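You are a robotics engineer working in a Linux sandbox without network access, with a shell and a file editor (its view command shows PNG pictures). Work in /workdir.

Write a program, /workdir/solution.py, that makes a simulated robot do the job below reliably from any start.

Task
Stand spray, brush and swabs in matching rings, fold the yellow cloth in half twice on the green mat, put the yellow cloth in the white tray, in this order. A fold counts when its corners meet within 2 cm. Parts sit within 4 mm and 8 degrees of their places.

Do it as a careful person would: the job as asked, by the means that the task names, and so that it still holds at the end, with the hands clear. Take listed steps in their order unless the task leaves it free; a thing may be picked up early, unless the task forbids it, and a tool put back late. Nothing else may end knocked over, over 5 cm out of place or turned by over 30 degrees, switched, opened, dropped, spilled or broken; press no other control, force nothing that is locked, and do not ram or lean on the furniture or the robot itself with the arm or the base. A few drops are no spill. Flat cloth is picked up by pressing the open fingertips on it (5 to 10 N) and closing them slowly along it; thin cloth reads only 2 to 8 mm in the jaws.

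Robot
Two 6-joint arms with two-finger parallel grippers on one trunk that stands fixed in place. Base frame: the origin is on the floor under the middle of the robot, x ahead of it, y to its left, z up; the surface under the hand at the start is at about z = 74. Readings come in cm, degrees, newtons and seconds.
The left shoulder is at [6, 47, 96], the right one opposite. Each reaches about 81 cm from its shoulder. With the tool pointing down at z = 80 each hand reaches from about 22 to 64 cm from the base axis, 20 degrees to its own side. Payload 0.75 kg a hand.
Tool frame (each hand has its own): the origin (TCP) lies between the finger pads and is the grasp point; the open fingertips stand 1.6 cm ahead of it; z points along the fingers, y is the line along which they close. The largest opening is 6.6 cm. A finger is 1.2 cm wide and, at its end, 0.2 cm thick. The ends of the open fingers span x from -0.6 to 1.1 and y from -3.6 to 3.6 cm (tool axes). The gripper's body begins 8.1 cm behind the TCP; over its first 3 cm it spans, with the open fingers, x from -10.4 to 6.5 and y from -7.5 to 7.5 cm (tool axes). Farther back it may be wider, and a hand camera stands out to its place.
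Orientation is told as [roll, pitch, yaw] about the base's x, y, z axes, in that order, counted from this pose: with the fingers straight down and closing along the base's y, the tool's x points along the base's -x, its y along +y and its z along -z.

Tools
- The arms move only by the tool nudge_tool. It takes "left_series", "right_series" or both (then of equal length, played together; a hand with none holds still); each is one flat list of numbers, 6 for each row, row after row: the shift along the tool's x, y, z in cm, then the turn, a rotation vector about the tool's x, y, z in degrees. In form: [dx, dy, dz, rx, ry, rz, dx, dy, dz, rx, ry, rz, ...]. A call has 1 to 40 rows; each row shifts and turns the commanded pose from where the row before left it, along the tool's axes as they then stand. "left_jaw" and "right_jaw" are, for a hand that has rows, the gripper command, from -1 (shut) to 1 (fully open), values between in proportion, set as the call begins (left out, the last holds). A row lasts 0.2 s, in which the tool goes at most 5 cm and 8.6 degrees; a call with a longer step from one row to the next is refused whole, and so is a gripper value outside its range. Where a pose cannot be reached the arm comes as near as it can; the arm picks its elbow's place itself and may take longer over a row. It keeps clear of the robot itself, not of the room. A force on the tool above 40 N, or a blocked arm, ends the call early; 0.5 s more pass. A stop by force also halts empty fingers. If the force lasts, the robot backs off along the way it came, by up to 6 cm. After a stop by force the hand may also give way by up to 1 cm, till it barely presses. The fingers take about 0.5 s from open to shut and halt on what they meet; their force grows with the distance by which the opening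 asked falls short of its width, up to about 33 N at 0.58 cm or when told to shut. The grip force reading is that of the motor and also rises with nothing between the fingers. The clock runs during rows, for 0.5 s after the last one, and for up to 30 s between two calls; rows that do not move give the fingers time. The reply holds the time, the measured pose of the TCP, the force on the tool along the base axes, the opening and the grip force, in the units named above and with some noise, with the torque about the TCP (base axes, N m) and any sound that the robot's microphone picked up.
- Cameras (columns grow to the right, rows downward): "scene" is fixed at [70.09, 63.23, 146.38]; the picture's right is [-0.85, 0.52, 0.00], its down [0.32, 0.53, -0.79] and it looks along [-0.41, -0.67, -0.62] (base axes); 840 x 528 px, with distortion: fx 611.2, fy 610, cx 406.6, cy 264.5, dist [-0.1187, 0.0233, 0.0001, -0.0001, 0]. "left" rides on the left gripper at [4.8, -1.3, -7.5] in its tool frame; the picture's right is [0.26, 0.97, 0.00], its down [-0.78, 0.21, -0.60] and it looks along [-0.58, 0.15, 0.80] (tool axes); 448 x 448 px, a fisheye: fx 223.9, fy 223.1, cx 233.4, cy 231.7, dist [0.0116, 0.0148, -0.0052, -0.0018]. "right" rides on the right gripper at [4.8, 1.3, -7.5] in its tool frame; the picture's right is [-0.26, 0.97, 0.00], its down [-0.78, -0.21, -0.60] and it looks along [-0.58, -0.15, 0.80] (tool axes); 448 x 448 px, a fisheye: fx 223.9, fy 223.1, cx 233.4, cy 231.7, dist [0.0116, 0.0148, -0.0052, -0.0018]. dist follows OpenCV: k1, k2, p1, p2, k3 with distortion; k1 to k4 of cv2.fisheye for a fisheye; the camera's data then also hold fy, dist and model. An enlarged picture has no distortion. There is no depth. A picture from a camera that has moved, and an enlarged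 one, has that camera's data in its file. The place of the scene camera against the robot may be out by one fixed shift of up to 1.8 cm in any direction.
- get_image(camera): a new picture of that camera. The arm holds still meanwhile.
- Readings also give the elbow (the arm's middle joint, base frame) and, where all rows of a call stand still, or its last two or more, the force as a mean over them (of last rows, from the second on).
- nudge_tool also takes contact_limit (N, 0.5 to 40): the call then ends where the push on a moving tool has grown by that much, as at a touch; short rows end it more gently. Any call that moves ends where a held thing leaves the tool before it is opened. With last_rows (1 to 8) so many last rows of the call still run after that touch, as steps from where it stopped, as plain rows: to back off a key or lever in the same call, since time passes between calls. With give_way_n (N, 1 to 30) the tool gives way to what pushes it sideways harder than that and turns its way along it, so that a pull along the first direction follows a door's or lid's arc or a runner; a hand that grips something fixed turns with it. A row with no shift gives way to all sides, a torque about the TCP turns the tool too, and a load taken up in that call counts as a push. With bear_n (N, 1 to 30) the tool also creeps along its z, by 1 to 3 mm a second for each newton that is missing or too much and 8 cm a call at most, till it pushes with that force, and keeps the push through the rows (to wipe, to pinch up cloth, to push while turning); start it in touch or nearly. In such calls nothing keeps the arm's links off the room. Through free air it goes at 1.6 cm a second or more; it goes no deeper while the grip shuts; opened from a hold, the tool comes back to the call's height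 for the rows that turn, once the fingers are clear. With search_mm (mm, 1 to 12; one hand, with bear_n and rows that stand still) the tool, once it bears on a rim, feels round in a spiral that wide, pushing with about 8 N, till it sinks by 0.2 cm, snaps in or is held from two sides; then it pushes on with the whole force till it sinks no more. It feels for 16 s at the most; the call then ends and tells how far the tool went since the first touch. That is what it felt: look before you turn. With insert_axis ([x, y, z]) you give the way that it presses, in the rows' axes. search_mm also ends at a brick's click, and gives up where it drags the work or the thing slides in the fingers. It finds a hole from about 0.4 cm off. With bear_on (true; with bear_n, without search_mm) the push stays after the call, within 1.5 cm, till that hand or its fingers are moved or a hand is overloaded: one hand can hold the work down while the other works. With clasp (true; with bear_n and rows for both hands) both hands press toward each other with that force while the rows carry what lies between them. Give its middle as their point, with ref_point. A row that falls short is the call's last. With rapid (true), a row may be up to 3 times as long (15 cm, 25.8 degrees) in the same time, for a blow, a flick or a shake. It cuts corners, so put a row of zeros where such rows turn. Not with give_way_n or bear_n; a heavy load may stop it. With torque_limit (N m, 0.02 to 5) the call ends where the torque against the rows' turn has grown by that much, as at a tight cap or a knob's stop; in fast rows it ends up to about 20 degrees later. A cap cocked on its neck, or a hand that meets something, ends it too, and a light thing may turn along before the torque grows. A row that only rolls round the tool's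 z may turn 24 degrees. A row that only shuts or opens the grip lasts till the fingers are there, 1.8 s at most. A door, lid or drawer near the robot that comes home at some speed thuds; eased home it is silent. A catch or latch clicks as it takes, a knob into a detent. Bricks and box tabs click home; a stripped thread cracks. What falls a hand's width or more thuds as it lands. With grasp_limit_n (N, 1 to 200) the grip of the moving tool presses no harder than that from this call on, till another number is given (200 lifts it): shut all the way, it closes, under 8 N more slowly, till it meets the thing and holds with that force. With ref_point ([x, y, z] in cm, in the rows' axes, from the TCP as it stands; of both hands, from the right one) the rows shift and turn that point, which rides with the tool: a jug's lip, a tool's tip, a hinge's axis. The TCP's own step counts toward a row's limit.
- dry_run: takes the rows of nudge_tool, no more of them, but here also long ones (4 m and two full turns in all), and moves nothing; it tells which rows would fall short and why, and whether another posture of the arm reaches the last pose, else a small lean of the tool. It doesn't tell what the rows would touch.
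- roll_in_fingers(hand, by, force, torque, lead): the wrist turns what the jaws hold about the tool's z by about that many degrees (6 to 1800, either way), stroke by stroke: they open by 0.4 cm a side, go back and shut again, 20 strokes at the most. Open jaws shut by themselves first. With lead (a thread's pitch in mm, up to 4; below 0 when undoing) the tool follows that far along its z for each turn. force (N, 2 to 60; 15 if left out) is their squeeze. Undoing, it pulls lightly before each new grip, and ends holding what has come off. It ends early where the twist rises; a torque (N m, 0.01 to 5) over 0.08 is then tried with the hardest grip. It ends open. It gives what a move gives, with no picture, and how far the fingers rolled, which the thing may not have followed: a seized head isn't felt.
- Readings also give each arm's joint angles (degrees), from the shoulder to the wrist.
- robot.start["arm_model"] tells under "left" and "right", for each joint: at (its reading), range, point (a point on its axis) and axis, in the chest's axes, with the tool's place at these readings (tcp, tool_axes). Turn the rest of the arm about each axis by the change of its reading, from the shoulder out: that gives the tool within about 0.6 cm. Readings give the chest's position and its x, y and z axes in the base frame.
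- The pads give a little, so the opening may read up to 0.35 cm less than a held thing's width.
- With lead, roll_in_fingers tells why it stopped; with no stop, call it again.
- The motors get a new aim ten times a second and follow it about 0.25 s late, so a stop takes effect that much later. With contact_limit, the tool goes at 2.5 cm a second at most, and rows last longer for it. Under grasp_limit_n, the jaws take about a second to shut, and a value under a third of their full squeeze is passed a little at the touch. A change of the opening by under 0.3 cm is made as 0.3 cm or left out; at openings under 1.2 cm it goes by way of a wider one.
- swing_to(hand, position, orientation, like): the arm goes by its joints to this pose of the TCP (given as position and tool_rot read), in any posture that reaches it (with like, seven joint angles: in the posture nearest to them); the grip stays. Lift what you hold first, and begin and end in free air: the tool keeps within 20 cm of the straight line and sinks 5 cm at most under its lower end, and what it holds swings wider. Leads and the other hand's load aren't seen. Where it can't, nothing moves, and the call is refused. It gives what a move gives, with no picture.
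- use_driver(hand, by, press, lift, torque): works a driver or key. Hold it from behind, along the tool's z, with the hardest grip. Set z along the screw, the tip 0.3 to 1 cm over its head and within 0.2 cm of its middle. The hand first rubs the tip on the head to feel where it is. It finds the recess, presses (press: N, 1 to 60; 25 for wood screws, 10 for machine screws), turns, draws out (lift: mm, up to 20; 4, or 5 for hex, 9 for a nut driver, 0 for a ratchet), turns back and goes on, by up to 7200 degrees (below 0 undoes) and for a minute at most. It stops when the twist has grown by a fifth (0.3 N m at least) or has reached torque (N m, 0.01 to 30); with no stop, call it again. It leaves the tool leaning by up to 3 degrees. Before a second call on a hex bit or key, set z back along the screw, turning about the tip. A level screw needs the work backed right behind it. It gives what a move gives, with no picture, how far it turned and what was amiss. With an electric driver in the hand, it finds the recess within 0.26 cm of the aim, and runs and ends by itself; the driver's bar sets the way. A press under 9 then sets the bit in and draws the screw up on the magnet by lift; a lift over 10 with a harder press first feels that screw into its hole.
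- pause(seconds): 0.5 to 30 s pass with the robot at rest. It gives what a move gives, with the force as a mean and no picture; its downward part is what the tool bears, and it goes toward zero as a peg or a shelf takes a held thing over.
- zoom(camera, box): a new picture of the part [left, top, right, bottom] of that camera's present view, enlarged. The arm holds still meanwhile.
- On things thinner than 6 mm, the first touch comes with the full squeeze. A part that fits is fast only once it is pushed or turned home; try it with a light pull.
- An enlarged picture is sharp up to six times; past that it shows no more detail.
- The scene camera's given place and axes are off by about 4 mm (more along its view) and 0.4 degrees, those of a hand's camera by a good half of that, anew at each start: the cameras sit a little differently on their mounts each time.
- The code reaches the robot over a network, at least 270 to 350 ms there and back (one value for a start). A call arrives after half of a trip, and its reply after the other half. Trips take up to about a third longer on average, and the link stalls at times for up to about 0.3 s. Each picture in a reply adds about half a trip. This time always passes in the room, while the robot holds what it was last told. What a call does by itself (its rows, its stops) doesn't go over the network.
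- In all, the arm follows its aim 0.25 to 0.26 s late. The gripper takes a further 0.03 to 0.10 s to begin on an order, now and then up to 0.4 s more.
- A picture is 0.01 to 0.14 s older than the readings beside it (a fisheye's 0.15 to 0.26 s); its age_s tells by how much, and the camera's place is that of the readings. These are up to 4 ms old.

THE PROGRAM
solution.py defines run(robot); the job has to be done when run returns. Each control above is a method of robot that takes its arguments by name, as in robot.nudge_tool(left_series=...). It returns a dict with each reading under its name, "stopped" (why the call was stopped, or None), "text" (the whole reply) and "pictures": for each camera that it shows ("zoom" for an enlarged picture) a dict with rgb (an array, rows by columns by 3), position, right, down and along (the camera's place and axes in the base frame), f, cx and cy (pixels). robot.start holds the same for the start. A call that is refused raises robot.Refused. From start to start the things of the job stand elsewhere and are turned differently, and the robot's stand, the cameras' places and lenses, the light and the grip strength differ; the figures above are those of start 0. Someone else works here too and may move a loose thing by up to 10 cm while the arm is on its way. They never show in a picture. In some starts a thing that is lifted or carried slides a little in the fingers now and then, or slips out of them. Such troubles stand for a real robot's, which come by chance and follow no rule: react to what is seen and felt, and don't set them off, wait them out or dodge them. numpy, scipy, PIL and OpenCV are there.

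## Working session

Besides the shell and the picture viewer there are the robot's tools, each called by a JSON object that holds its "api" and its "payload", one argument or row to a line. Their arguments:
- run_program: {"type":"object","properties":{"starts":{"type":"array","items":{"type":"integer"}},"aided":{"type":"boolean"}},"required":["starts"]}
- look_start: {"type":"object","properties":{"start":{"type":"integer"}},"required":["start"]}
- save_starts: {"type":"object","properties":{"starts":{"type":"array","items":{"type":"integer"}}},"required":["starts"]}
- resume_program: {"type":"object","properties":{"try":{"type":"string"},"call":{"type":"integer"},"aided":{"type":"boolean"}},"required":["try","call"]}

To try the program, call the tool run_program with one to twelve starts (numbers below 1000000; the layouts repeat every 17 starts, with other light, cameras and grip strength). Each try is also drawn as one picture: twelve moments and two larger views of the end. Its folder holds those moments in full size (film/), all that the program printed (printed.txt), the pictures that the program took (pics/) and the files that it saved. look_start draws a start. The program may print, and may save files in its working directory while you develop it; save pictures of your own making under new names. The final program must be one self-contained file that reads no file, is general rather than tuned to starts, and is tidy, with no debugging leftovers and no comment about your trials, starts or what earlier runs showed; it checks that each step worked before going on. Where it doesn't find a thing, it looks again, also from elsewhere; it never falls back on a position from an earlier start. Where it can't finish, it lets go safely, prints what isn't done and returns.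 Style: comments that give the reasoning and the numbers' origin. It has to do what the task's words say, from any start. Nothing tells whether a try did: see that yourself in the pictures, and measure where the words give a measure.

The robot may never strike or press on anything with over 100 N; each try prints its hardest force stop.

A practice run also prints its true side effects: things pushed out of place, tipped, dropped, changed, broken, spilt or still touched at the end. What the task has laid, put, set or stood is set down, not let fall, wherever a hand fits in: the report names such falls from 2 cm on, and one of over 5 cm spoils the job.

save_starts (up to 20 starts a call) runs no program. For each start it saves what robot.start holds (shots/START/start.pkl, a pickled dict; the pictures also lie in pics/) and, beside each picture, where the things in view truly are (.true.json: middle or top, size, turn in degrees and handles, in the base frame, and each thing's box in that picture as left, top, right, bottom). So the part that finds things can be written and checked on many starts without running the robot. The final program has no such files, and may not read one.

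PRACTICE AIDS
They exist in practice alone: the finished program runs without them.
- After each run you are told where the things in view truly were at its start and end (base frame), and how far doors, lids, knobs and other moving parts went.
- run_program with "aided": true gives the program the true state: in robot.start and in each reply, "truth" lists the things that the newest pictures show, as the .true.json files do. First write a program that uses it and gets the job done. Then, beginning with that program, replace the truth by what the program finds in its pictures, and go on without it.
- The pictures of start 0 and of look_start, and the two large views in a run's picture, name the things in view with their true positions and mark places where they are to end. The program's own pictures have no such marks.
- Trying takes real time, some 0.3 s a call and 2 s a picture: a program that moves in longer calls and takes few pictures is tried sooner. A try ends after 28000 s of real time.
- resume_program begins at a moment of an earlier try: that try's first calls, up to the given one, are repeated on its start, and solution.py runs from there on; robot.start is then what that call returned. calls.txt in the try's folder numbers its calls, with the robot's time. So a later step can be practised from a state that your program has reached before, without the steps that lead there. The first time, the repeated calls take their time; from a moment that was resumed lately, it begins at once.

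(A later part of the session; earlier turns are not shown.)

```bash
cd /workdir/src; cat d_solids.py e_bench.py
```

```text
# ---------------------------------------------------------------- round things and their rings

class Item:
    """A round thing that goes into the ring of its colour. All sizes are measured on the things."""

    def __init__(self, name, colour, radius, body, crown, height, grip, slot):
        self.name, self.colour = name, colour
        self.radius, self.body = radius, body       # the coloured cylinder
        self.crown, self.height = crown, height     # radius and top of the cap, bristles or swab heads
        self.grip = grip                            # where the fingers take it, from its foot
        self.slot = slot                            # its ring's place, left of the middle ring
        self.bore, self.rim = radius + 0.075, radius + 0.405

    def outline(self, foot, axis, eye):
        """The edges of the coloured cylinder: (colour, points, outward normals)."""
        edge = limb(foot, axis, self.radius, eye)
        bevel = 0.15
        foot_seen = (eye - foot) @ axis < 0
        span = (edge, 360 - edge) if foot_seen else (-edge, edge)
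        points, normals = arc(foot + axis * bevel, axis, self.radius - bevel, eye, *span, 18)
        return [(self.colour, *flanks(foot, axis, self.radius, 0.3, self.body - 0.3, eye, 16)),
                (self.colour, points + bevel * normals, normals)]

    def outline_over_ring(self, foot, eye):
        return [(self.colour, *flanks(foot, UP, self.radius, RING_HEIGHT + 0.6, self.body - 0.2, eye, 12))]

    def ring_outline(self, foot, eye, filled=False):
        """The ring against the tray, and its lit top face against its shaded walls."""
        edge, top = limb(foot, UP, self.rim, eye), foot + UP * RING_HEIGHT
        near = [(self.colour, *flanks(foot, UP, self.rim, 0.3, RING_HEIGHT - 0.3, eye, 7)),
                (self.colour, *arc(foot, UP, self.rim, eye, -edge, edge, 16)),
                ("white", *arc(top, UP, self.rim, eye, -edge, edge, 16))]
        if filled:
            return near + self.outline_over_ring(foot, eye)
        bore, outward = arc(top, UP, self.bore, eye, 0, 350, 36)
        return near + [(self.colour, *arc(top, UP, self.rim, eye, edge, 360 - edge, 16)), ("white", bore, -outward)]

    def surface(self, foot, axis):
        return np.r_[tube(foot, axis, self.radius, 0, self.body), tube(foot, axis, self.crown, self.body, self.height)]


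# The grip leaves the fingertips over the ring when the thing is home, and lies over its centre of mass.
ITEMS = (Item("spray", "blue", 1.6, 7.8, 1.0, 11.2, 6.0, 6.6),
         Item("brush", "red", 1.1, 5.3, 0.95, 8.5, 4.9, 0.0),
         Item("swabs", "black", 1.4, 6.7, 1.25, 8.0, 5.2, -6.2))
RING_HEIGHT = 3.0
TRAY_FLOOR = TABLE + 0.4
TRAY_SIZE = np.array([26.0, 20.6])
RINGS_FROM_MIDDLE = 10.1        # along the tray, from its middle to the row of rings
WELL_FROM_MIDDLE = -2.7         # and to the middle of the 19.8 cm square well for the cloth


def limb(foot, axis, radius, eye):
    """The angle, from the side that faces the eye, at which a cylinder turns out of sight."""
    return np.degrees(np.arccos(min(radius / length(np.cross(eye - foot, axis)), 0.99)))


def spokes(axis, first, angles):
    angles = np.radians(angles)[:, None]
    return np.cos(angles) * first + np.sin(angles) * np.cross(axis, first)


def arc(middle, axis, radius, eye, start, end, count):
    """Points of a circle, with the outward normals of the planes in which the eye sees it there."""
    radial = spokes(axis, across(axis, eye - middle), np.linspace(start, end, count))
    points = middle + radius * radial
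    normals = unit(np.cross(np.cross(axis, radial), points - eye))
    return points, normals * np.sign((normals * radial).sum(1))[:, None]


def flanks(foot, axis, radius, low, high, eye, count):
    edge = limb(foot, axis, radius, eye)
    normals = np.repeat(spokes(axis, across(axis, eye - foot), [-edge, edge]), count, 0)
    return foot + radius * normals + np.tile(np.linspace(low, high, count), 2)[:, None] * axis, normals


def tube(foot, axis, radius, low, high):
    radial = spokes(axis, across(axis, np.array([0.48, 0.6, 0.64])), np.arange(0, 360, 30))
    levels = np.linspace(low, high, int((high - low) / 0.7) + 2)
    return (foot + radius * radial + levels[:, None, None] * axis).reshape(-1, 3)


# Weights on red, green and blue that make the step from a grey ground to each colour about 1, once it is
# divided by the brightness. "white" is for a lit face beside a shaded one.
TINTS = {"blue": np.array([-3.0, 0, 3.0]), "red": np.array([2.2, -2.2, 0]), "black": -np.ones(3), "white": np.ones(3)}


def brightness(colours):
    return colours.sum(-1) + 40   # the 40 keeps the grain of dark pixels down


def tint(colours, colour):
    return -np.log(brightness(colours)) if colour == "black" else colours @ TINTS[colour] / brightness(colours)


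def contrast(views, outline):
    """How well an outline that may be 3 mm off parts its colour from the ground: 0 to about 1."""
    total, count = 0.0, 10.0   # an outline that is hardly seen gets no high mark
    for view in views:
        for colour, points, normals in outline(view.eye):
            if colour != "white":
                inside, outside = view.colours(points - 0.35 * normals), view.colours(points + 0.35 * normals)
                step = tint(inside, colour) - tint(outside, colour)
                seen = view.shows(points + 0.35 * normals)
                total += np.clip(step / 0.5, -0.5, 1)[seen].sum()
                count += seen.sum()
    return total / count


def coloured(views, colour, points):
    """Which points show a colour in some view."""
    found = np.zeros(points.shape[:-1], bool)
    for view in views:
        colours = view.colours(points)
        if colour == "black":   # no hue to go by: it is what is much darker than most of the picture
            match = brightness(colours) < 0.58 * np.median(brightness(view.smooth[view.blocked == 0]))
        else:
            match = tint(colours, colour) > 0.5
        found |= match & view.shows(points)
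    return found


def table_grid(middle, half, step):
    steps = np.arange(-half, half + 1e-6, step)
    return at_height(middle, TABLE) + np.stack(np.meshgrid(steps, steps, [0.0]), -1).reshape(-1, 3)


def nearest_edges(view, colour, points, normals, reach):
    """How far along its normal each point's edge lies, whether there is one, and the picture's grain in cm."""
    pixel = length(points - view.eye).mean() / view.f[0]
    half, span = max(1.2 * pixel, reach / 8), max(reach, 2.5 * pixel)
    offsets = np.linspace(-span, span, 25)
    inside, outside = (view.colours(points[:, None] + (offsets + side * half)[:, None] * normals[:, None])
                       for side in (-1, 1))
    # From afar only a step toward the right colour counts. Close by, any sharp step does: gloss washes
    # the colour out at a cylinder's sides, and a thing in its ring has the same colour on both.
    steps = (inside - outside) @ TINTS[colour] if reach > 0.2 else 2.5 * length(inside - outside)
    steps /= brightness(inside.mean(1))[:, None]
    peak = np.argmax(steps * (1 - 0.35 * (offsets / span) ** 2), 1)
    height = steps[np.arange(len(points)), peak]
    mass = np.clip(steps - 0.6 * height[:, None], 0, None) + 1e-9
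    mass *= np.abs(offsets - offsets[peak][:, None]) < 1.5 * half
    return mass @ offsets / mass.sum(1), (height > 0.1) & (peak > 0) & (peak < 24), pixel


def fit_edges(views, outline, spread, reach=1.0):
    """Least squares fit of outline(x, view) to the edges in some views, from x = 0 give or take `spread`.

    Returns x and the share of the visible outline that then lies on an edge.
    """
    x, prior = np.zeros(len(spread)), np.diag(np.array(spread, float) ** -2)
    for limit in np.r_[np.geomspace(reach, 0.15, 5), 0.1, 0.1]:
        slopes, misses, weights, fits = [], [], [], []
        for view in views:
            varied = [outline(x + 1e-3 * step, view) for step in np.eye(len(x))]
            for part, (colour, points, normals) in enumerate(outline(x, view)):
                miss, found, pixel = nearest_edges(view, colour, points, normals, limit)
                seen = view.shows(points)
                noise = np.hypot(0.8 * pixel, 0.015)
                scale = max(limit / 4, noise)
                slopes.append(np.stack([((other[part][1] - points) * normals).sum(1) / 1e-3 for other in varied], 1))
                misses.append(miss)
                weights.append((found & seen) / (1 + (miss / scale) ** 2) ** 2 / noise ** 2)
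                fits.append((found & (np.abs(miss) < 1.5 * scale))[seen])
                LOG.edges(view, points, seen, found & (np.abs(miss) < 1.5 * scale), limit == reach and part == 0 and view is views[0])  # dbg
        slopes, misses, weights, fits = map(np.concatenate, (slopes, misses, weights, fits))
        x = x + np.linalg.solve(slopes.T * weights @ slopes + prior, slopes.T @ (weights * misses) - prior @ x)
    LOG.draw(slopes.T * weights @ slopes + prior)  # dbg
    return x, fits.sum() / max(len(fits), 20)


def fit_item(views, item, foot, axis, spread, lean, reach=1.0):
    """An item's foot and axis near a guess, and how well they fit. It leans about the place of the grip."""
    first = across(axis, np.array([0.48, 0.6, 0.64]))
    sideways = np.array([first, np.cross(axis, first)])

    def place(x):
        leant = unit(axis + np.radians(x[3:]) @ sideways)
        return foot + x[:3] + item.grip * (axis - leant), leant

    x, fit = fit_edges(views, lambda x, view: item.outline(*place(x), view.eye), [*spread, lean, lean], reach)
    return *place(x), fit


class Tray:
    """The tray, placed by the foot of its middle ring and the bearing from its well to its rings."""

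    def __init__(self, foot, yaw, filled):
        self.foot, self.yaw, self.filled = foot, yaw, filled   # filled: the items that stand in it
        self.middle = foot - heading(yaw) * RINGS_FROM_MIDDLE
        self.well = self.middle + heading(yaw) * WELL_FROM_MIDDLE

    def ring(self, item):
        return self.foot + heading(self.yaw + 90) * item.slot

    def holds(self, points, margin=0.0):
        local = (points - self.middle) @ turn(UP * self.yaw)
        return (np.abs(local[..., :2]) < TRAY_SIZE / 2 + margin).all(-1)

    def surface(self):
        return np.concatenate([tube(self.ring(item), UP, item.rim, 2, RING_HEIGHT) for item in ITEMS]
                              + [item.surface(self.ring(item), UP) for item in self.filled])

    def outline(self, eye):
        return [part for item in ITEMS for part in item.ring_outline(self.ring(item), eye, item in self.filled)]

    def fitted(self, views, reach=0.8):
        def varied(x):
            return Tray(self.foot + x[:3], self.yaw + x[3], self.filled)

        x, fit = fit_edges(views, lambda x, view: varied(x).outline(view.eye), [1.0, 1.0, 0.3, 4.0], reach)
        return varied(x), fit


def find_tray(views, grid, filled):
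    """The tray from its blue and its red ring, which nothing else matches as a pair; or None."""
    def best_rings(item):
        feet = grid + UP * (TRAY_FLOOR - TABLE)
        wall = tube(np.zeros(3), UP, (item.bore + item.rim) / 2, RING_HEIGHT, RING_HEIGHT)[:12]
        feet = feet[coloured(views, item.colour, feet + UP * 2.2)]
        feet = feet[coloured(views, item.colour, feet[:, None] + wall).mean(1) > 0.4]
        marks = [contrast(views, lambda eye: item.ring_outline(foot, eye, item in filled)) for foot in feet]
        return feet[np.argsort(marks)[::-1][:25]]

    blue, red = ITEMS[:2]
    reds, blues = best_rings(red), best_rings(blue)
    trays = [Tray(r, bearing(b - r) - 90, filled) for r in reds for b in blues
             if abs(length(b - r) - blue.slot) < 0.4]
    marks = [contrast(views, tray.outline) for tray in trays]
    P('tray marks', len(reds), len(blues), len(trays), np.max(marks, initial=0))  # dbg
    return trays[np.argmax(marks)] if trays and max(marks) > 0.3 else None


def find_standing(views, item, grid):
    """The best place on the grid for an upright item, and its mark."""
    feet = grid[coloured(views, item.colour, grid + UP * 1.5)]
    feet = feet[coloured(views, item.colour, feet[:, None] + np.outer([0.3, 3.0, item.body - 0.6], UP)).sum(1) >= 2]
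    marks = [contrast(views, lambda eye: item.outline(foot, UP, eye)) for foot in feet]
    return (feet[np.argmax(marks)], max(marks)) if marks else (None, 0.0)


# ---------------------------------------------------------------- room for the gripper

# Lower and upper corners in the tool frame: the fingers' rail, the wrist, and the housing and the
# camera that stand out on either side (the camera is taken on both sides of the middle).
GRIPPER_BOXES = np.array([[[-3.2, -7.7, -12.0], [3.2, 7.7, -8.1]], [[-4.0, -4.0, -24.0], [4.0, 4.0, -12.0]],
                          [[-10.8, -2.6, -14.0], [-3.0, 2.6, -8.1]], [[3.0, -2.8, -10.0], [6.5, 2.8, -6.5]]])


def clearance(pose, opening, points):
    """The least distance from the gripper to some points."""
    local = (points - pose[0]) @ pose[1]
    x, y, z = np.abs(local[:, 0]), np.abs(local[:, 1]) - opening / 2, local[:, 2]
    width = np.clip((TIP - z) / 5.1, 0, 1)   # the wedge of finger_corners
    beyond = np.c_[x - 0.6 - 2.1 * width, np.maximum(-y, y - 0.3 - 2.4 * width), np.maximum(z - TIP, -8.1 - z)]
    boxes = np.maximum(GRIPPER_BOXES[:, :1] - local, local - GRIPPER_BOXES[:, 1:])
    outside = np.concatenate([beyond[None], boxes])
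    return (length(np.maximum(outside, 0)) + np.minimum(outside.max(-1), 0)).min()


def backed(pose, distance):
    return pose[0] - distance * pose[1][:, 2], pose[1]


def raised(pose, height):
    return pose[0] + UP * height, pose[1]


# ---------------------------------------------------------------- what is known of the bench

TRAVEL = TABLE + 16.5   # at this height of the TCP the whole hand clears the standing spray
GOOD_FIT = 0.55         # a right fit has 0.7 and more of its outline on edges, a wrong one under 0.5


class Bench:
    """Where the mat, the tray and the loose items were last seen, and the ways to look for them."""

    def __init__(self, robot):
        self.rig = Rig(robot)
        self.left, self.right = self.rig.hands
        self.mat = self.tray = None
        self.places = {}     # (foot, axis) of each item that isn't in its ring
        self.filled = []     # the items that are

    def locate(self, hand, spread=(0.4, 1.5)):
        """Correct a hand's pose by what its camera sees of the mat; returns the corrected view."""
        view = self.rig.look(hand)
        about = hand.pose[0]
        shift, rotation, count = register(view, self.mat, about, spread)
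        P('locate', hand.name, shift, turn_vector(rotation), count)  # dbg
        if count < 60:
            return view
        hand.correct(shift, rotation)
        return view.moved(shift, rotation, about)

    def survey(self):
        """Find the mat, and calibrate all three cameras on it."""
        scene = self.rig.look()
        self.mat = find_mat(scene)
        if self.mat is None:
            # The arms may hide it: with the hands apart, any of the cameras will do.
            self.rig.move({hand: [(np.array([32, 22 * hand.side, TABLE + 30]), tool_axes(0))] for hand in self.rig.hands})
            scene = self.rig.look()
            self.mat = find_mat(scene) or find_mat(self.rig.look(self.left)) or find_mat(self.rig.look(self.right))
        if self.mat is None:
            raise Trouble("the green mat was not found")
        self.rig.move({hand: [(self.mat.middle + [-10, 13 * hand.side, 18], tool_axes(0))] for hand in self.rig.hands},
                      step=4.5, hold=1)
        for hand in self.rig.hands:
            self.locate(hand, (2.0, 5.0))
        # The arms know the base frame better than the scene camera does, so the mat is placed by them.
        common = at_height((self.left.shift + self.right.shift) / 2, 0)
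        self.mat = Mat(self.mat.middle - common, self.mat.yaw)
        for hand in self.rig.hands:
            hand.correct(-common, np.eye(3))
        self.rig.scene_error = register(scene, self.mat, scene.eye, (2.0, 0.5))[:2]
        P('mat', self.mat.middle, self.mat.yaw, self.left.shift, self.right.shift)  # dbg

    def parked(self, hand):
        """A pose beside the mat's near corner, out of the other hand's way."""
        return self.mat.middle + [-15, 28 * hand.side, 22], tool_axes(0)

    def travel(self, poses, **options):
        """Take hands to poses by way of the travelling height."""
        def path(hand, goal):
            start, end = (hand.within_reach((at_height(pose[0], max(pose[0][2], TRAVEL)), pose[1]))
                          for pose in (hand.pose, goal))
            point, axes = blend(start, end, 0.5)
            # The shorter way round may lead through the end of the last joint; then take the other.
            twists = [wrap(bearing(pose[1][:, 1]) - 90 - bearing(pose[0] - hand.shoulder))
                      for pose in (start, (point, axes), end)]
            if abs(twists[1] - (twists[0] + twists[2]) / 2) > 90:
                axes = axes @ turn(UP * 180)
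            return [start, (point, axes), end, goal]

        return self.rig.move({hand: path(hand, goal) for hand, goal in poses.items()}, hold=1, **options)

    def overview(self, spot):
        """Views of a spot from the right hand, above and in front of it, and from the scene camera."""
        hand = self.right
        yaw = bearing(spot - hand.shoulder)
        self.travel({hand: (at_height(spot, TABLE + 19) - heading(yaw) * 9, tool_axes(yaw, 25))},
                    jaws={hand: FULL_OPENING}, step=4.0)
        return [self.locate(hand), self.rig.look()]

    def overviews(self, spot):
        """One overview after another: first of a spot, then of the places round it."""
        for offset in ((0, 0), (4, 13), (4, -13), (-14, 8), (-14, -14), (0, 0)):
            yield self.overview(spot + np.r_[offset, 0])

    def work_area(self):
        """The table as far as the right hand reaches."""
        grid = table_grid(self.right.shoulder, 80, 0.4)
        return grid[(length(grid - at_height(self.right.shoulder, TABLE)) < 80) & (grid[:, 0] > 20)]

    def see_tray(self, views):
        """Follow the tray in the first view, or else look for it anew in all. Tells whether it was seen."""
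        for anew in (False, True):
            guess = find_tray(views, self.work_area(), self.filled) if anew else self.tray
            if guess is not None:
                tray, fit = guess.fitted(views[:1])
                P('tray', anew, tray.foot, round(tray.yaw, 1), round(fit, 2), TRUE('white tray'))  # dbg
                if fit > GOOD_FIT:
                    self.tray = tray
                    return True
        return False

    def beyond_tray(self):
        """The spot from which the rings and the things behind them show in one picture."""
        self.tray = self.tray or find_tray([self.rig.look()], self.work_area(), self.filled)
        if self.tray is None:
            return self.mat.middle + [8, -MAT_SIZE * 0.8, 0]   # the right arm's own part of the table
        return self.tray.foot + heading(self.tray.yaw) * 8

    def see_items(self, views):
        """Note which items stand in their rings and where the others are; those not seen are forgotten."""
        grid = self.work_area()
        grid = grid[~self.tray.holds(grid, 0.5) & (length(grid - self.tray.foot) < 40)]
        self.places = {}
        for item in ITEMS:
            if item in self.filled:
                continue
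            foot, mark = find_standing(views, item, grid)
            if mark > 0.3:
                foot, _, fit = fit_item(views[:1], item, foot, UP, (1, 1, 0.3), 0.1, 0.8)
                P('found', item.name, foot, round(mark, 2), round(fit, 2), TRUE(NAMES[item.name]))  # dbg
                if fit > GOOD_FIT:
                    self.places[item] = foot, UP

    def obstacles(self, but=None):
        return np.concatenate([self.tray.surface()] + [item.surface(*place) for item, place in self.places.items()
                                                       if item is not but])
```

```bash
cd /workdir/src; cat f_items.py z_items.py
```

```text
# ---------------------------------------------------------------- standing an item in its ring

PAD = np.array([0.0, 0.0, 0.6])   # the middle of the pads' flat ends, in the tool frame
SQUEEZE = 25                      # newtons: firm, and under the full 33 that could dent a thin tube


class Stander:
    """Takes one item with the right hand and stands it in its ring."""

    def __init__(self, bench, item):
        self.bench, self.rig, self.hand, self.item = bench, bench.rig, bench.right, item
        self.held = None   # foot and axis in the tool frame

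    def run(self):
        for _ in range(5):
            self.find()
            if self.pick() and self.carry() and self.insert() and self.is_home():
                self.bench.filled.append(self.item)
                return
        raise Trouble(f"the {self.item.name} could not be stood in its ring")

    def find(self):
        for views in self.bench.overviews(self.bench.beyond_tray()):
            if self.bench.see_tray(views):
                self.bench.see_items(views)
                if self.item in self.bench.places:
                    return
        raise Trouble(f"the {self.item.name} or the tray was not found")

    def grip_pose(self, foot, axes):
        return foot + UP * self.item.grip - axes @ PAD, axes

    def plan_grip(self, foot):
        """The axes and opening that leave most room round the upright item.

        The tool leans 25 degrees or more in the plane of its pads: that gives reach, keeps the pads along
        the item, lifts the housing over its top and shows its foot to the camera.
        """
        hand, others, radial = self.hand, self.bench.obstacles(self.item), bearing(foot - self.hand.shoulder)
        best = -np.inf, None, None
        for yaw in radial + np.arange(-70, 71, 7):
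            for lean in range(25, 55, 3):
                pose = self.grip_pose(foot, tool_axes(yaw, lean))
                if not (hand.reaches(pose) and hand.reaches(raised(pose, 8))):
                    continue
                for play in (1.1, 0.8, 0.5):
                    opening = 2 * (self.item.radius + play)
                    room = min(clearance(p, opening, others) for p in (pose, backed(pose, 2), backed(pose, 5)))
                    mark = min(room, 1.2) + 0.6 * play - 0.004 * abs(yaw - radial) - 0.015 * lean
                    if mark > best[0]:
                        best = mark, pose[1], opening
                        P_ = np.round([room, yaw, lean, play], 1)  # dbg
        if best[1] is None:
            raise Trouble(f"the {self.item.name} is out of reach")
        P('plan', self.item.name, P_)  # dbg
        return best[1:]

    def pick(self):
        """Close in on the item with a fresh look before each step, since it may have been moved."""
        hand, rig, item = self.hand, self.rig, self.item
        foot = self.bench.places[item][0]
        axes, opening = self.plan_grip(foot)
        self.bench.travel({hand: backed(self.grip_pose(foot, axes), 9)}, jaws={hand: opening})
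        for back, reach in ((3.0, 1.2), (0.0, 0.6), (0.0, 0.6)):
            foot, _, fit = fit_item([rig.look(hand)], item, foot, UP, (0.8, 0.8, 0.4), 0.5, reach)
            P('see', item.name, foot, round(fit, 2), TRUE(NAMES[item.name]))  # dbg
            if fit < GOOD_FIT:
                return self.withdraw(opening)
            pose = backed(self.grip_pose(foot, axes), back)
            if length(pose[0] - hand.pose[0]) > 1:
                rig.move({hand: [pose]}, step=1.5, hold=1)
            elif length(pose[0] - hand.pose[0]) > 0.4:
                # A short step gets lost in the joints' friction; coming down anew lands within 1 mm.
                rig.move({hand: [backed(pose, 2), pose]}, step=1.0, hold=1)
        self.held = self.in_hand(foot, UP)
        rig.stay([hand], 4, jaws={hand: 0}, grasp_limit_n=SQUEEZE)
        SHOW('gripped', hand)  # dbg
        return self.holding() or self.withdraw(opening)

    def holding(self):
        """The pads give, so the opening reads up to 0.35 cm under the item's width."""
        return -0.5 < self.hand.opening - 2 * self.item.radius < 0.3

    def withdraw(self, opening):
        """Open and back out along the fingers, the way they came. Returns False, for a step that failed."""
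        self.rig.stay([self.hand], 4, jaws={self.hand: opening})
        pose = self.hand.pose
        self.rig.move({self.hand: [raised(backed(pose, 2), 1), raised(backed(pose, 8), 2)]}, step=1.2)
        return False

    def in_hand(self, foot, axis):
        point, axes = self.hand.pose
        return (foot - point) @ axes, axis @ axes

    def in_world(self, pose=None):
        point, axes = pose or self.hand.pose
        return point + axes @ self.held[0], axes @ self.held[1]

    def see_held(self):
        """Measure how the item sits in the fingers now; it may have slid or turned in them."""
        item, (foot, axis) = self.item, self.in_world()
        view = self.rig.look(self.hand)
        grip, hinge = foot + axis * item.grip, self.hand.pose[1][:, 1]
        fits = []
        # It can only slide along itself and turn in the plane of the pads.
        for slid, turned in [(0, 0)] + [(s, t) for s in (0, 1, -1, 2) for t in (0, -10, 10, -20, 20)][1:]:
            axis = turn(hinge * turned) @ self.in_world()[1]
            fits.append(fit_item([view], item, grip - axis * (item.grip + slid), axis, (0.4, 0.4, 0.4), 5.0, 0.8))
            if fits[-1][2] > 0.85:
                break
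        foot, axis, _ = max(fits, key=lambda fitted: fitted[2])
        close = self.rig.enlarge(self.hand, view, [foot, foot + axis * item.grip], item.radius + 0.4)
        foot, axis, fit = fit_item([close], item, foot, axis, (0.4, 0.4, 0.4), 5.0, 0.4)
        new = self.in_hand(foot, axis); P('held', item.name, len(fits), round(fit, 2), 'change', new[0] - self.held[0], np.degrees(new[1] - self.held[1]), TRUE(NAMES[item.name]))  # dbg
        if fit > GOOD_FIT:
            self.held = self.in_hand(foot, axis)

    def upright_pose(self, foot, yaw):
        """The pose, at about that yaw, in which the held item stands upright with its foot at a place."""
        axes = tool_axes(yaw, np.degrees(np.arctan2(-self.held[1][0], -self.held[1][2])))
        axes = turn_between(axes @ self.held[1], UP) @ axes
        return foot - axes @ self.held[0], axes

    def plan_release(self, foot):
        """The yaw that leaves most room to stand the held item at a place, open the fingers and leave."""
        hand, item = self.hand, self.item
        others, radial = self.bench.obstacles(item), bearing(foot - hand.shoulder)
        others = others[length((others - foot)[:, :2]) > item.rim + 0.1]

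        def mark(yaw):
            pose = self.upright_pose(foot, yaw)
            if not (hand.reaches(pose) and hand.reaches(raised(pose, 9))):
                return -np.inf
            room = min(clearance(p, 2 * item.radius + 1.4, others) for p in (pose, raised(pose, 3), backed(pose, 3)))
            return min(room, 1.5) - 0.01 * abs(yaw - radial)

        return max(radial + np.arange(-70, 71, 5), key=mark)

    def carry(self):
        """Bring the item over its ring, no higher than the things on the way ask for."""
        hand, item, ring = self.hand, self.item, self.bench.tray.ring(self.item)
        self.yaw, others = self.plan_release(ring), self.bench.obstacles(item)
        near = cKDTree(others)
        for height in (6.5, 9.0, 10.5, 13.5):   # over the rings, the swabs, the brush and the spray
            start = raised(hand.pose, TABLE + height - self.in_world()[0][2])
            end = self.upright_pose(at_height(ring, TABLE + height), self.yaw)
            way = [blend(start, end, share) for share in np.linspace(0, 1, 15)]
            if all(clearance(pose, hand.opening, others) > 1.5
                   and near.query(item.surface(*self.in_world(pose)))[0].min() > 1.5 for pose in way):
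                break
        P('carry', height, round(self.yaw))  # dbg
        self.rig.move({hand: [start, end]}, step=1.8, hold=1)
        return self.holding()

    def see_ring(self, ring):
        """The ring's foot, from a guess that may be 2 cm off; None if it isn't there."""
        def fitted(view, guess, spread, reach):
            view.block(self.item.surface(*self.in_world()), margin=0.01 * view.f[0])
            x, fit = fit_edges([view], lambda x, view: self.item.ring_outline(guess + x, view.eye), spread, reach)
            P('  ring', guess + x, round(fit, 2))  # dbg
            return guess + x, fit

        view = self.rig.look(self.hand)
        offsets = [np.zeros(3)] + [heading(angle) * r for r in (1, 2) for angle in np.arange(0, 360, 60 / r)]
        for offset in offsets:
            foot, fit = fitted(view, ring + offset, (0.6, 0.6, 0.3), 0.7)
            if fit > 0.65:
                close = self.rig.enlarge(self.hand, view, [foot, foot + UP * RING_HEIGHT], self.item.rim + 0.6)
                foot, fit = fitted(close, foot, (0.3, 0.3, 0.1), 0.4)
                if fit > 0.65:
                    return foot
        return None

    def lower(self, foot, heights, step, **options):
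        """Take the upright item's foot through some heights over a place; returns how far it stays above."""
        self.rig.move({self.hand: [self.upright_pose(foot + UP * h, self.yaw) for h in heights]},
                      step=step, hold=1, **options)
        return self.in_world()[0][2] - foot[2] - heights[-1]

    def insert(self):
        """Lower the item into its ring and let go.

        The ring leaves 0.75 mm of play, and the bevel of the item's foot finds it from 2 mm off. The hand's
        camera sees both, so its own error drops out. A foot that lands on the rim stays behind its aim; it
        is lifted, measured again and tried beside.
        """
        bench, item = self.bench, self.item
        ring = bench.tray.ring(item)
        for offset in [np.zeros(3)] * 2 + [heading(angle) * 0.17 for angle in (0, 180, 90, 270, 45, 225)]:
            if not self.holding():
                return False
            self.see_held()
            ring = self.see_ring(ring)
            if ring is None:
                # The tray has been moved: look from higher up, and go there.
                self.lower(self.in_world()[0], [TABLE + 13.5 - self.in_world()[0][2]], 1.8)
                if bench.see_tray([self.rig.look(self.hand), self.rig.look()]):
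                    self.carry()
                ring = bench.tray.ring(item)
                continue
            self.lower(ring + offset, [max(self.in_world()[0][2] - ring[2], RING_HEIGHT + 2), RING_HEIGHT + 1.2], 0.8)
            seen = self.see_ring(ring)
            if seen is None:
                continue
            ring = seen
            behind = self.lower(ring + offset, [RING_HEIGHT + 0.7, RING_HEIGHT - 0.7], 0.25, pressing=True)
            P('ENTER', item.name, offset[:2], self.in_world()[0] - ring, LOG.calls[-1]['right']['F'])  # dbg
            if behind < 0.45 and self.lower(ring, [1.2], 0.4, pressing=True) < 0.6:
                # If it sits high in the fingers, these stop over the rim and it slides down the last millimetres.
                tips = self.hand.pose[0] + finger_corners(self.hand.opening, 1) @ self.hand.pose[1].T
                lowest = max(RING_HEIGHT + 0.15 + self.in_world()[0][2] - tips[:, 2].min(), -0.2)
                behind = self.lower(ring, [lowest], 0.4, pressing=True)
                P('HOME', self.in_world()[0] - ring, LOG.calls[-1]['right']['F'])  # dbg
                if behind + lowest < 1.2:
                    self.ring = ring
                    self.rig.ease([self.hand])
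                    self.withdraw(2 * item.radius + 1.4)
                    return True
            self.lower(ring, [RING_HEIGHT + 2.4], 0.6)
        raise Trouble(f"the {item.name} would not go into its ring")

    def is_home(self):
        """Whether the top of the item's body shows over its ring, seen from 30 degrees above the table."""
        hand, item = self.hand, self.item
        yaw = bearing(self.ring - hand.shoulder)
        self.bench.travel({hand: (at_height(self.ring, TABLE + 12) - heading(yaw) * 14, tool_axes(yaw, 30))},
                          jaws={hand: FULL_OPENING})
        top = self.ring + UP * (item.body - 0.5) + np.outer([-0.4, 0, 0.4], heading(yaw + 90))
        home = coloured([self.rig.look(hand)], item.colour, top)
        P('RESULT', self.item.name, home, TRUE(NAMES[self.item.name]), TRUE('white tray'))  # dbg
        return home.any()


def run(robot):
    robot = LOG.wrap(robot); LOG.drawing = False
    try:
        bench = Bench(robot)
        bench.survey()
        bench.rig.move({bench.left: [bench.parked(bench.left)]}, step=4.5)
        for item in ITEMS:
            Stander(bench, item).run()
    except Exception as e:
        import traceback; P('TROUBLE', traceback.format_exc()[-900:])
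    finally:
        LOG.save()
```

```bash
cd /workdir/src; cat g_cloth.py x_swing.py
```

```text
# ---------------------------------------------------------------- seeing the cloth

LAYER = 0.2   # the cloth's thickness


def level(vector):
    return at_height(vector, 0)


def cloth_border(view, z):
    """The cloth's outline in a view, laid on a level: points and outward normals."""
    pixels, normals, within, beyond = border(view, is_yellow, np.array([1.0, 0.0, -1.0]))
    points, normals = on_level(view, pixels, normals, z)
    # A dark grey neighbour is a finger or an arm in front of the cloth, not its edge.
    keep = view.shows(points + 0.3 * normals) & (is_green(beyond) | (beyond.max(1) > 0.45 * within.max(1)))
    return points[keep], normals[keep]


def cloth_outline(views, middle, z):
    """The outline of what is yellow in some view and green in none; None if that is no more than a scrap."""
    step, half = 0.2, 36
    grid = table_grid(middle, half, step) + UP * (z - TABLE)
    yellow, green = np.zeros((2, len(grid)), bool)
    for view in views:
        colours, shown = view.colours(grid), view.shows(grid)
        yellow |= is_yellow(colours) & shown
        green |= is_green(colours) & shown
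    side = round(len(grid) ** 0.5)
    area = (yellow & ~green).reshape(side, side).astype(np.uint8)
    # The rim of the wooden top beside the table may pass for yellow, but only in strips under 2 cm wide.
    area &= cv2.dilate(cv2.morphologyEx(area, cv2.MORPH_OPEN, np.ones((11, 11))), np.ones((7, 7)))
    area = cv2.morphologyEx(area, cv2.MORPH_OPEN, np.ones((3, 3)))
    LOG.image(np.dstack([area * 255, yellow.reshape(side, side) * np.uint8(255), green.reshape(side, side) * np.uint8(100)]).transpose(1, 0, 2)[::-1, ::-1].copy(), 'map')  # dbg
    contours = cv2.findContours(area, cv2.RETR_EXTERNAL, cv2.CHAIN_APPROX_NONE)[0]
    contour = max(contours, key=cv2.contourArea, default=None)
    if contour is None or cv2.contourArea(contour) * step ** 2 < 80:
        return None
    return grid.reshape(side, side, 3)[contour[:, 0, 1], contour[:, 0, 0]]


class Sheet:
    """The cloth as it lies, open or folded: a four-sided figure.

    Its corners are counted from the near left one: near left, near right, far right, far left.
    """

    def __init__(self, outline):
        self.outline = outline
        yaw = (cv2.minAreaRect(outline[:, :2].astype(np.float32))[2] + 45) % 90 - 45
        self.away, self.left = heading(yaw), heading(yaw + 90)
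        self.normals = [(a * self.away, b * self.left) for a, b in ((-1, 1), (-1, -1), (1, -1), (1, 1))]
        self.corners = np.array([outline[np.argmax(outline @ (a + b))] for a, b in self.normals])
        self.middle = self.corners.mean(0)
        self.size = np.array([np.ptp(outline @ self.away), np.ptp(outline @ self.left)])

    def rim(self, point, out):
        """Where the outline is crossed, going out from a point."""
        offsets = self.outline - point
        beside = np.abs(offsets @ np.cross(UP, out))
        return point + out * (offsets @ out)[beside < beside.min() + 0.8].max()


def rim_in(view, guess, out, reach):
    """Where the cloth's outline crosses the line through a guess; None if it doesn't show there."""
    points, normals = cloth_border(view, guess[2])
    offsets = (points - guess) @ out
    use = (normals @ out > 0.7) & (np.abs((points - guess) @ np.cross(UP, out)) < 2.0) & (np.abs(offsets) < reach)
    return guess + out * np.median(offsets[use]) if use.sum() > 3 else None


def corner_in(view, guess, normals, reach):
    """Where two edges with about these normals meet near a guess; None if they don't show there."""
    points, outward = cloth_border(view, guess[2])
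    corner = guess
    for band in (reach, reach, 0.7, 0.5, 0.5):
        shift = np.zeros(3)
        for normal, other in (normals, normals[::-1]):
            along, out = (corner - points) @ other, (points - corner) @ normal
            # The edges wave over a hand's length, so only their last 5 cm count.
            use = (outward @ normal > 0.8) & (np.abs(out) < band + 0.2 * along) & (along > 0.4) & (along < 5)
            if use.sum() < 5 or np.ptp(along[use]) < 1.2:
                return None
            shift += normal * np.polyfit(along[use], out[use], 1)[1]
        corner = corner + shift
    return corner


# ---------------------------------------------------------------- touching the cloth

def smooth_step(x):
    x = np.clip(x, 0, 1)
    return x * x * (3 - 2 * x)


def mirrored(vector, normal):
    return vector - 2 * (vector @ normal) * normal


class Touch:
    """A hand's stance on the cloth: one fingertip on `spot`, the other toward `out` from it.

    A positive roll lowers the outer fingertip. Of the two yaws that close along `out`, the nearer to `yaw`
    is taken. Both tips must touch, so the tool may lean only in the plane of its pads: by the first of
    `leans`, away from its shoulder, that the arm can take.
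    """

    def __init__(self, hand, spot, out, yaw, roll=0.0, leans=range(0, 41, 2)):
        self.hand, self.spot, self.out, self.roll = hand, spot, out, roll
        self.yaw = min((bearing(out) + 90, bearing(out) - 90), key=lambda choice: abs(wrap(choice - yaw)))
        outward = 1 if abs(wrap(self.yaw - bearing(spot - hand.shoulder))) < 90 else -1
        for self.lean in outward * np.r_[leans, leans[0]]:
            self.axes = self.rolled(roll)
            self.tip = np.array([np.clip(0.06 * self.lean, -0.6, 0.6), 0, TIP])   # leaning, a tip stands on its corner
            # The soft joints make 8 N from a command about 4 cm under the surface, so that must be in reach too.
            if all(hand.reaches(self.pose(spot + UP * height, self.axes)) for height in (-4.5, 5)):
                break

    def rolled(self, roll):
        return turn(np.cross(UP, self.out) * roll) @ tool_axes(self.yaw, self.lean)

    def pose(self, point, axes):
        return point - axes @ self.tip, axes

    def within_reach(self, point, axes):
        return self.hand.within_reach(self.pose(point, axes), self.tip)

    def middle(self, opening):
        """Where the middle between the tips belongs at an opening: the inner one on its spot, neither in the mat."""
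        rise, run = opening * np.sin(np.radians(self.roll)), opening * np.cos(np.radians(self.roll))
        return at_height(self.spot + self.out * run / 2, max(self.spot[2], MAT_TOP + rise) - rise / 2)

    @property
    def point(self):
        """The middle between the fingertips."""
        return self.hand.pose[0] + self.hand.pose[1] @ self.tip

    @property
    def holds(self):
        """Cloth in the jaws reads 0.17 or more, empty jaws read 0."""
        return self.hand.opening > 0.12


def hands_of(touches):
    return [touch.hand for touch in touches]


def jaws_of(touches, opening):
    return {touch.hand: opening for touch in touches}


def bearing_down(touches, force):
    """The options of a call that presses straight down, however the tools lean."""
    return {"bear_n": force, "insert_axis": unit(sum(-UP @ t.hand.pose[1] for t in touches)).round(3).tolist()}


class Fingers:
    """The small movements of which all work on the cloth is made, for one hand or for both at once."""

    def __init__(self, bench):
        self.bench, self.rig = bench, bench.rig

    def hover(self, touches, opening, height=4.5):
        """Bring hands over their spots, and let their cameras tell where they truly are."""
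        self.bench.travel({t.hand: t.pose(t.middle(opening) + UP * height, t.axes) for t in touches},
                          jaws=jaws_of(touches, opening))
        return [self.bench.locate(t.hand) for t in touches]

    def press(self, touches, opening, force):
        """Set the fingertips down. Where they stop tells the hand's height better than its camera did."""
        self.rig.move({t.hand: [t.pose(t.middle(opening) + UP * height, t.axes) for height in (2.5, -0.2)]
                       for t in touches}, step=0.6, pressing=True)
        self.rig.stay(hands_of(touches), 7, **bearing_down(touches, force))
        for t in touches:
            miss = t.point - t.middle(opening)
            P('  touch', t.hand.name, t.lean, miss, LOG.calls[-1][t.hand.name]['F'])  # dbg
            t.hand.correct(-UP * (miss[2] + 0.07), np.eye(3))   # the cloth gives a little
            t.spot = t.spot + level(miss)

    def gather(self, touches, force):
        """Shut slowly while pressing, so that the cloth rises between the fingers."""
        for _ in range(3):   # the call may end early, when the ridge gives way in the jaws
            if not self.rig.stay(hands_of(touches), 14, jaws=jaws_of(touches, 0), grasp_limit_n=7.9,
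                                 **bearing_down(touches, force)):
                break
        self.rig.stay(hands_of(touches), 3, jaws=jaws_of(touches, 0), grasp_limit_n=200)

    def sweep(self, touches, opening, last, force):
        """Shut or open by small steps while the hands follow, so that the inner fingers stay put."""
        drifts = []  # dbg
        wide = max(opening, last)
        steps = [*np.arange(wide, 1.15, -0.7), 0]   # the gripper takes no finer steps under 1.2
        for step in (steps if last < opening else steps[::-1])[1:]:
            self.rig.push({t.hand: at_height(t.middle(step) - t.point, (t.middle(step) - t.middle(opening))[2])
                           for t in touches}, 2, jaws=jaws_of(touches, step), grasp_limit_n=200,
                          **bearing_down(touches, force))
            opening = step
            drifts.append([round(float((t.point - t.middle(t.hand.opening)) @ t.out), 1) for t in touches])  # dbg
        self.rig.stay(hands_of(touches), 3, jaws=jaws_of(touches, last))
        P('  swept', *zip(*drifts), [t.hand.opening for t in touches])  # dbg

    def drag(self, hand, spot, shift):
        """Slide the top layer with shut fingers; the pads take it along, and the layers under it stay."""
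        radial = bearing(spot - hand.shoulder)
        t = Touch(hand, spot, heading(radial + 90), radial)
        self.hover([t], 0)
        self.press([t], 0, 4)
        goal = t.point + shift
        for _ in range(3):   # friction keeps the hand up to 0.5 cm behind its command
            rest = level(goal - t.point)
            if rest @ unit(shift) < 0.2:
                break
            self.rig.push({hand: rest}, int(length(rest) / 0.5) + 1, **bearing_down([t], 4))
        t.spot = t.point
        self.lift([t], 3)

    def lift(self, touches, height):
        """Pressing has crept the command down by an unknown length, so it is taken back until the tips rise."""
        for _ in range(5):
            for t in touches:
                t.hand.goal = t.hand.read
            self.rig.move({t.hand: [raised(t.hand.pose, max(height, 1.0))] for t in touches}, step=1.0)
            touches = [t for t in touches if t.point[2] < t.spot[2] + height / 3]
            if not touches:
                break

    def follow(self, touches, place, shares, step=1.2):
        """Lead the fingertips along place(touch, share) = (point, axes)."""
        return self.rig.move({t.hand: [t.within_reach(*place(t, share)) for share in shares] for t in touches},
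                             step=step, hold=1)

    def shift(self, touches, offset, step=1.0, **options):
        self.rig.move({t.hand: [t.within_reach(t.point + offset, t.hand.pose[1])] for t in touches}, step=step, **options)


def CORNERS(rig, look=True):
    if look: rig.look()
    return np.array(TRUE('yellow cloth'))

def SCENE(rig, tag, point, m=18):
    v = rig.look(); LOG.image(rig.enlarge(None, v, [point], m).rgb, tag)

def STRIP(rig, tag, away, look=True):
    c = CORNERS(rig, look); f = np.array([away, np.cross(UP, away)])
    P(tag, 'L', (f @ (c[3] - c[0])).round(1), 'R', (f @ (c[2] - c[1])).round(1), 'c0', c[0], 'top', LOG.truth['yellow cloth']['top_z']); return c

def STACK(rig, tag, away, look=True):
    c = CORNERS(rig, look)[[0, 3, 2, 1]]; d = c - c[0]
    P(tag, 'x', (d @ away).round(1)[1:], 'y', (d @ np.cross(UP, away)).round(1)[1:], 'z', d[1:, 2].round(1), 'max %.1f' % max(length(a - b) for a in c for b in c), 'top', LOG.truth['yellow cloth']['top_z'])

def rel(t, c):
    d = c - t.point; return np.array([d @ t.out, d @ np.cross(UP, t.out), d[2]]).round(1)

class Folder(Fingers):
    def see(self, layers):
        bench, rig = self.bench, self.rig
        bench.travel({hand: (bench.mat.middle + [-11, 15 * hand.side, 20], tool_axes(0)) for hand in rig.hands},
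                     jaws={hand: 0 for hand in rig.hands}, step=4.0)
        views = [bench.locate(hand) for hand in rig.hands] + [rig.look()]
        outline = cloth_outline(views, bench.mat.middle, MAT_TOP + layers * LAYER)
        if outline is None:
            raise Trouble("the yellow cloth was not found")
        LOG.keep('see', *views)
        return Sheet(outline)

    def inspect(self, hand, corner, outward, tag, beyond=3.0):
        pose = hand.within_reach((at_height(corner + outward * beyond, corner[2] + 5.5), tool_axes(bearing(outward) + 180)))
        self.bench.travel({hand: pose}, jaws={hand: 6.6}, step=4.0)
        v = self.bench.locate(hand); z = self.rig.enlarge(hand, v, [corner - outward * 2.0], 4.5); LOG.keep(tag, v, z, guess=corner); LOG.image(z.rgb, tag)

    def nip(self, hands, sheet, skew):
        W = 4.45; rig = self.rig
        def touch(hand, corners, rim):
            along = turn(UP * skew) @ unit(corners[1] - corners[0]); side = sheet.left * hand.side
            middle = corners.mean(0); middle = middle + side * ((rim - middle) @ side - 1.3)
            return Touch(hand, at_height(middle - along * (W / 2 - (0.3 if hand.side < 0 else 0.2)), MAT_TOP + LAYER), along, -90 * hand.side)
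        def ks(hand): return [0, 3] if hand.side > 0 else [1, 2]
        ts = [touch(h, sheet.corners[ks(h)], sheet.rim(sheet.corners[ks(h)].mean(0), sheet.left * h.side)) for h in hands]
        for n, (h, v) in enumerate(zip(hands, self.hover(ts, W, 7.0))):
            LOG.keep('hover1_' + h.name, v); c = CORNERS(rig, False)
            old = sheet.corners[ks(h)]
            if len(hands) == 1 and h.side < 0: old = old + np.outer([0.3, -0.3], sheet.away)
            cs = [corner_in(v, o, sheet.normals[k], 1.5) for o, k in zip(old, ks(h))]
            rim = rim_in(v, sheet.rim(old.mean(0), sheet.left * h.side), sheet.left * h.side, 1.5)
            P('  hover', h.name, *[None if x is None else (x - c[k])[:2] for x, k in zip(cs, ks(h))], None if rim is None else (rim - old.mean(0))[:2])
            cs = np.array([o if x is None else x for o, x in zip(old, cs)])
            ts[n] = touch(h, cs, sheet.rim(old.mean(0), sheet.left * h.side) if rim is None else rim)
        self.press(ts, W, V['force']); self.gather(ts, V['force']); self.lift(ts, 2.0)
        for n, t in enumerate(ts):
            t.skew = skew
            if not t.holds:
                P('EMPTYNIP', t.hand.name); self.fails = getattr(self, 'fails', 0) + 1
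                if self.fails > 3: raise Trouble('no nip')
                ts[n], = self.nip([t.hand], sheet, 0)
        return ts

    def lopsided(self, t, sheet):
        h = t.hand; ks = [0, 3] if h.side > 0 else [1, 2]
        v = self.bench.locate(h); self.rig.look(); c = CORNERS(self.rig, False); LOG.keep('nip_' + h.name, v, point=t.point)
        cs = [corner_in(v, sheet.corners[k] - sheet.normals[k][0] * 2.8, sheet.normals[k], 2.0) for k in ks]
        seen = None if any(x is None for x in cs) else round((np.mean(cs, 0) - t.point) @ sheet.away, 2)
        P('NIP', h.name, t.lean, h.opening, 'ASYM %.2f' % ((c[ks].mean(0) - t.point) @ sheet.away), 'seen', seen, 'span %.1f' % length(c[ks[0]] - c[ks[1]]), 'z %.1f' % t.point[2])
        if not t.holds: raise Trouble('no nip')

    def first_fold(self):
        bench, rig = self.bench, self.rig; mat = bench.mat; sheet = self.see(1); self.side = sheet.size
        ts = self.nip(list(rig.hands), sheet, 0)
        start = {t: t.point for t in ts}
        self.follow(ts, lambda t, x: (at_height(start[t], MAT_TOP + 4.2), t.axes), [1])
        for t in ts: self.lopsided(t, sheet)
        start = {t: t.point for t in ts}; away, left = heading(mat.yaw), heading(mat.yaw + 90)
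        span = level(start[ts[0]] - start[ts[1]]); yaw = wrap(mat.yaw + 90 - bearing(span))
        hang, extra, clear = 13.7, 5, 2.0
        m0 = (start[ts[0]] + start[ts[1]]) / 2; centre = mat.middle - away * 16.5 - left * np.clip(mat.middle[1] - 1, 0, 3) + UP * 0.6; high = centre[2] + hang + clear
        self.follow(ts, lambda t, x: (at_height(start[t], start[t][2] + x * (high - start[t][2])), t.axes), np.linspace(0.25, 1, 4))
        m1 = centre + away * (hang + extra)
        self.follow(ts, lambda t, x: (at_height(m0 + (m1 - m0) * x + turn(UP * yaw * x) @ span * t.hand.side / 2, high), turn(UP * yaw * x) @ t.axes), np.linspace(0.2, 1, 5), 1.5)
        self.follow(ts, lambda t, x: (centre + left * length(span) / 2 * t.hand.side + away * (hang + extra) * (1 - x) + UP * (hang + clear) * (1 - x ** 1.4), turn(UP * yaw) @ t.axes), np.linspace(0, 1, 13)[1:])
        rig.stay(hands_of(ts), 2, jaws=jaws_of(ts, 2.4)); self.shift(ts, UP * 5)

    def pinch(self, hand, rim, out, yaw, d, layers, roll, force, look=True):
        rig = self.rig; z = MAT_TOP + layers * LAYER * 0.8; w = min((d + 1.2) / np.cos(np.radians(roll)), 6.6)
        t = Touch(hand, at_height(rim - out * d, z), out, yaw, roll)
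        v, = self.hover([t], w); LOG.keep('hover_' + hand.name, v)
        r = rim_in(v, at_height(rim, MAT_TOP + 0.3), out, 2.0) if look else None; P('  rim', None if r is None else (r - rim)[:2])
        if r is not None: rim = r; t.spot = at_height(r - out * d, z)
        self.press([t], w, force); self.sweep([t], w, 0, force)
        if not t.holds: raise Trouble('EMPTY')
        self.lift([t], 1.0)
        P('PINCHED', t.lean, hand.opening, 'd %.1f' % ((rim - t.spot) @ out))
        return t

    def square_up(self):
        bench, rig = self.bench, self.rig; away = heading(bench.mat.yaw); left = np.cross(UP, away)
        c = STRIP(rig, 'LAID1', away)
        for _ in range(2):
            es = [(c[0] - c[3]) @ away, (c[1] - c[2]) @ away]; k = int(abs(es[1]) > abs(es[0])); hand = rig.hands[k]
            if abs(es[k]) < 1.0: break
            self.drag(hand, at_height(c[3 - k] - left * hand.side * 3 - away * (2.5 if es[k] > 0 else 11.5), MAT_TOP + 0.4), away * es[k]); P('  DRAG', k, round(es[k], 1))
            c = STRIP(rig, 'DRAG1', away)

    def second_fold(self):
        bench, rig = self.bench, self.rig; L, R = rig.hands
        sheet = self.see(2); c = STRIP(rig, 'FOLD1', sheet.away, False)
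        hand = L if V['mode'][2] == 'l' else R; other = R if hand is L else L
        sign = 1 if V['mode'][0] == 'R' else -1; order = [0, 3, 2, 1] if sign > 0 else [1, 2, 3, 0]
        a, b = sheet.left * sign, sheet.away
        def stack(tag, look=True):
            k = CORNERS(rig, look)[order]; d = (k - k[0]) @ np.array([a, b, UP]).T
            P(tag, 'a', d[1:, 0].round(1), 'b', d[1:, 1].round(1), 'z', d[2:, 2].round(1), 'max %.1f' % max(length(p - q) for p in k for q in k)); return d
        mid = sheet.middle; M = sheet.rim(mid, -b)
        ends = [sheet.rim(M + b * 4, a * s) for s in (1, -1)]; Ln = (ends[0] - ends[1]) @ a
        O = M + a * ((ends[1] - M) @ a); M = O + a * Ln / 2; P('  O', O, round(Ln, 1))
        bench.travel({other: (np.array([30, other.side * 40, TABLE + 22.0]), tool_axes(0))}, step=4.0)
        ang, d = V['grip']; out = -(a * np.cos(np.radians(ang)) + b * np.sin(np.radians(ang)))
        rim = O + b * 2.4 * (1 - ang / 45) - out * 0.5 * ang / 45
        t = self.pinch(hand, rim, out, (90 if sign > 0 else -90) if hand is R and False else 0, d, 2, 10, 7, ang < 10)
        g = level(t.spot); M = level(M); z0 = t.point[2]; h, phi0 = V['h'], V['phi']
        def normal(phi): return a * np.cos(np.radians(phi)) + b * np.sin(np.radians(phi))
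        def image(phi): n = normal(phi); return g + n * (2 * (M - g) @ n - V['loss'] * phi / phi0)
        line = np.cross(UP, t.out); n0 = normal(phi0); yaw1 = wrap(bearing(mirrored(line, n0)) - bearing(line))
        if abs(yaw1) > 89: yaw1 = -90 * sign
        def over(t, x):
            f = (1 - np.cos(np.pi * x)) / 2
            return g + (image(phi0) - g) * f + UP * (z0 + (MAT_TOP + h - z0) * f + V['H'] * np.sin(np.pi * x)), turn(UP * yaw1 * f) @ t.rolled(t.roll * (1 - f))
        def swing(t, x):
            return image(phi0 * (1 - x)) + UP * (MAT_TOP + h - (h - 1.4) * smooth_step(x * 4 - 3)), turn(UP * (yaw1 + 2 * wrap(bearing(normal(phi0 * (1 - x))) - bearing(n0)))) @ t.rolled(0)
        def shot(tag):
            v = rig.look(); LOG.image(rig.enlarge(None, v, [M + b * 9 + UP * MAT_TOP], 20).rgb, tag)
        self.follow([t], over, np.linspace(0.05, 1, 20)); shot('s2')
        self.follow([t], swing, np.linspace(0.05, 0.5, 10)); shot('s3')
        self.follow([t], swing, np.linspace(0.55, 1, 10)); shot('s4'); e = stack('HELD', False); P('  moved', level(CORNERS(rig, False)[order[0]] - c[order[0]]), hand.opening)
        for _ in range(2):
            ea, eb = ((e[2] + e[3] - e[1]) / 2)[:2]; move = -b * eb + a * (-ea - eb)
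            if np.hypot(ea, eb) < 0.5 or np.hypot(ea, eb) > 5: break
            p = t.point; self.shift([t], move, 0.5, hold=1); P('  steer', np.round([move @ a, move @ b, (t.point - p) @ a, (t.point - p) @ b], 1)); e = stack('STEER')
        rig.stay([hand], 3, jaws={hand: 2.6}); self.shift([t], UP * 6)
        stack('FOLD2')
        bench.travel({hand: (at_height(M + a * 8 + b * 4 - heading(90) * 0, TABLE + 17), tool_axes(-20 * hand.side))}, jaws={hand: 6.6}, step=4.0)
        v = bench.locate(hand); z = rig.enlarge(hand, v, [M + a * 8 + b * 8 + UP * MAT_TOP], 11); LOG.image(z.rgb, 's5'); LOG.keep('fold2', v, z)

V = dict(force=8, mode=('RLl', 'LRl', 'RLr')[VAR % 3], grip=((45, 3.6), (45, 2.6), (0, 3.0), (22, 3.2))[VAR // 3 % 4], h=2.3, phi=45, H=6, loss=1.0)
def run(robot):
    robot = LOG.wrap(robot)
    try:
        P('V', *[V[k] for k in ('mode', 'grip')]); bench = Bench(robot); bench.survey(); F = Folder(bench)
        F.first_fold(); F.square_up(); F.second_fold()
    except Exception as e:
        import traceback; P('TROUBLE', traceback.format_exc()[-700:])
    finally:
        LOG.save()
```

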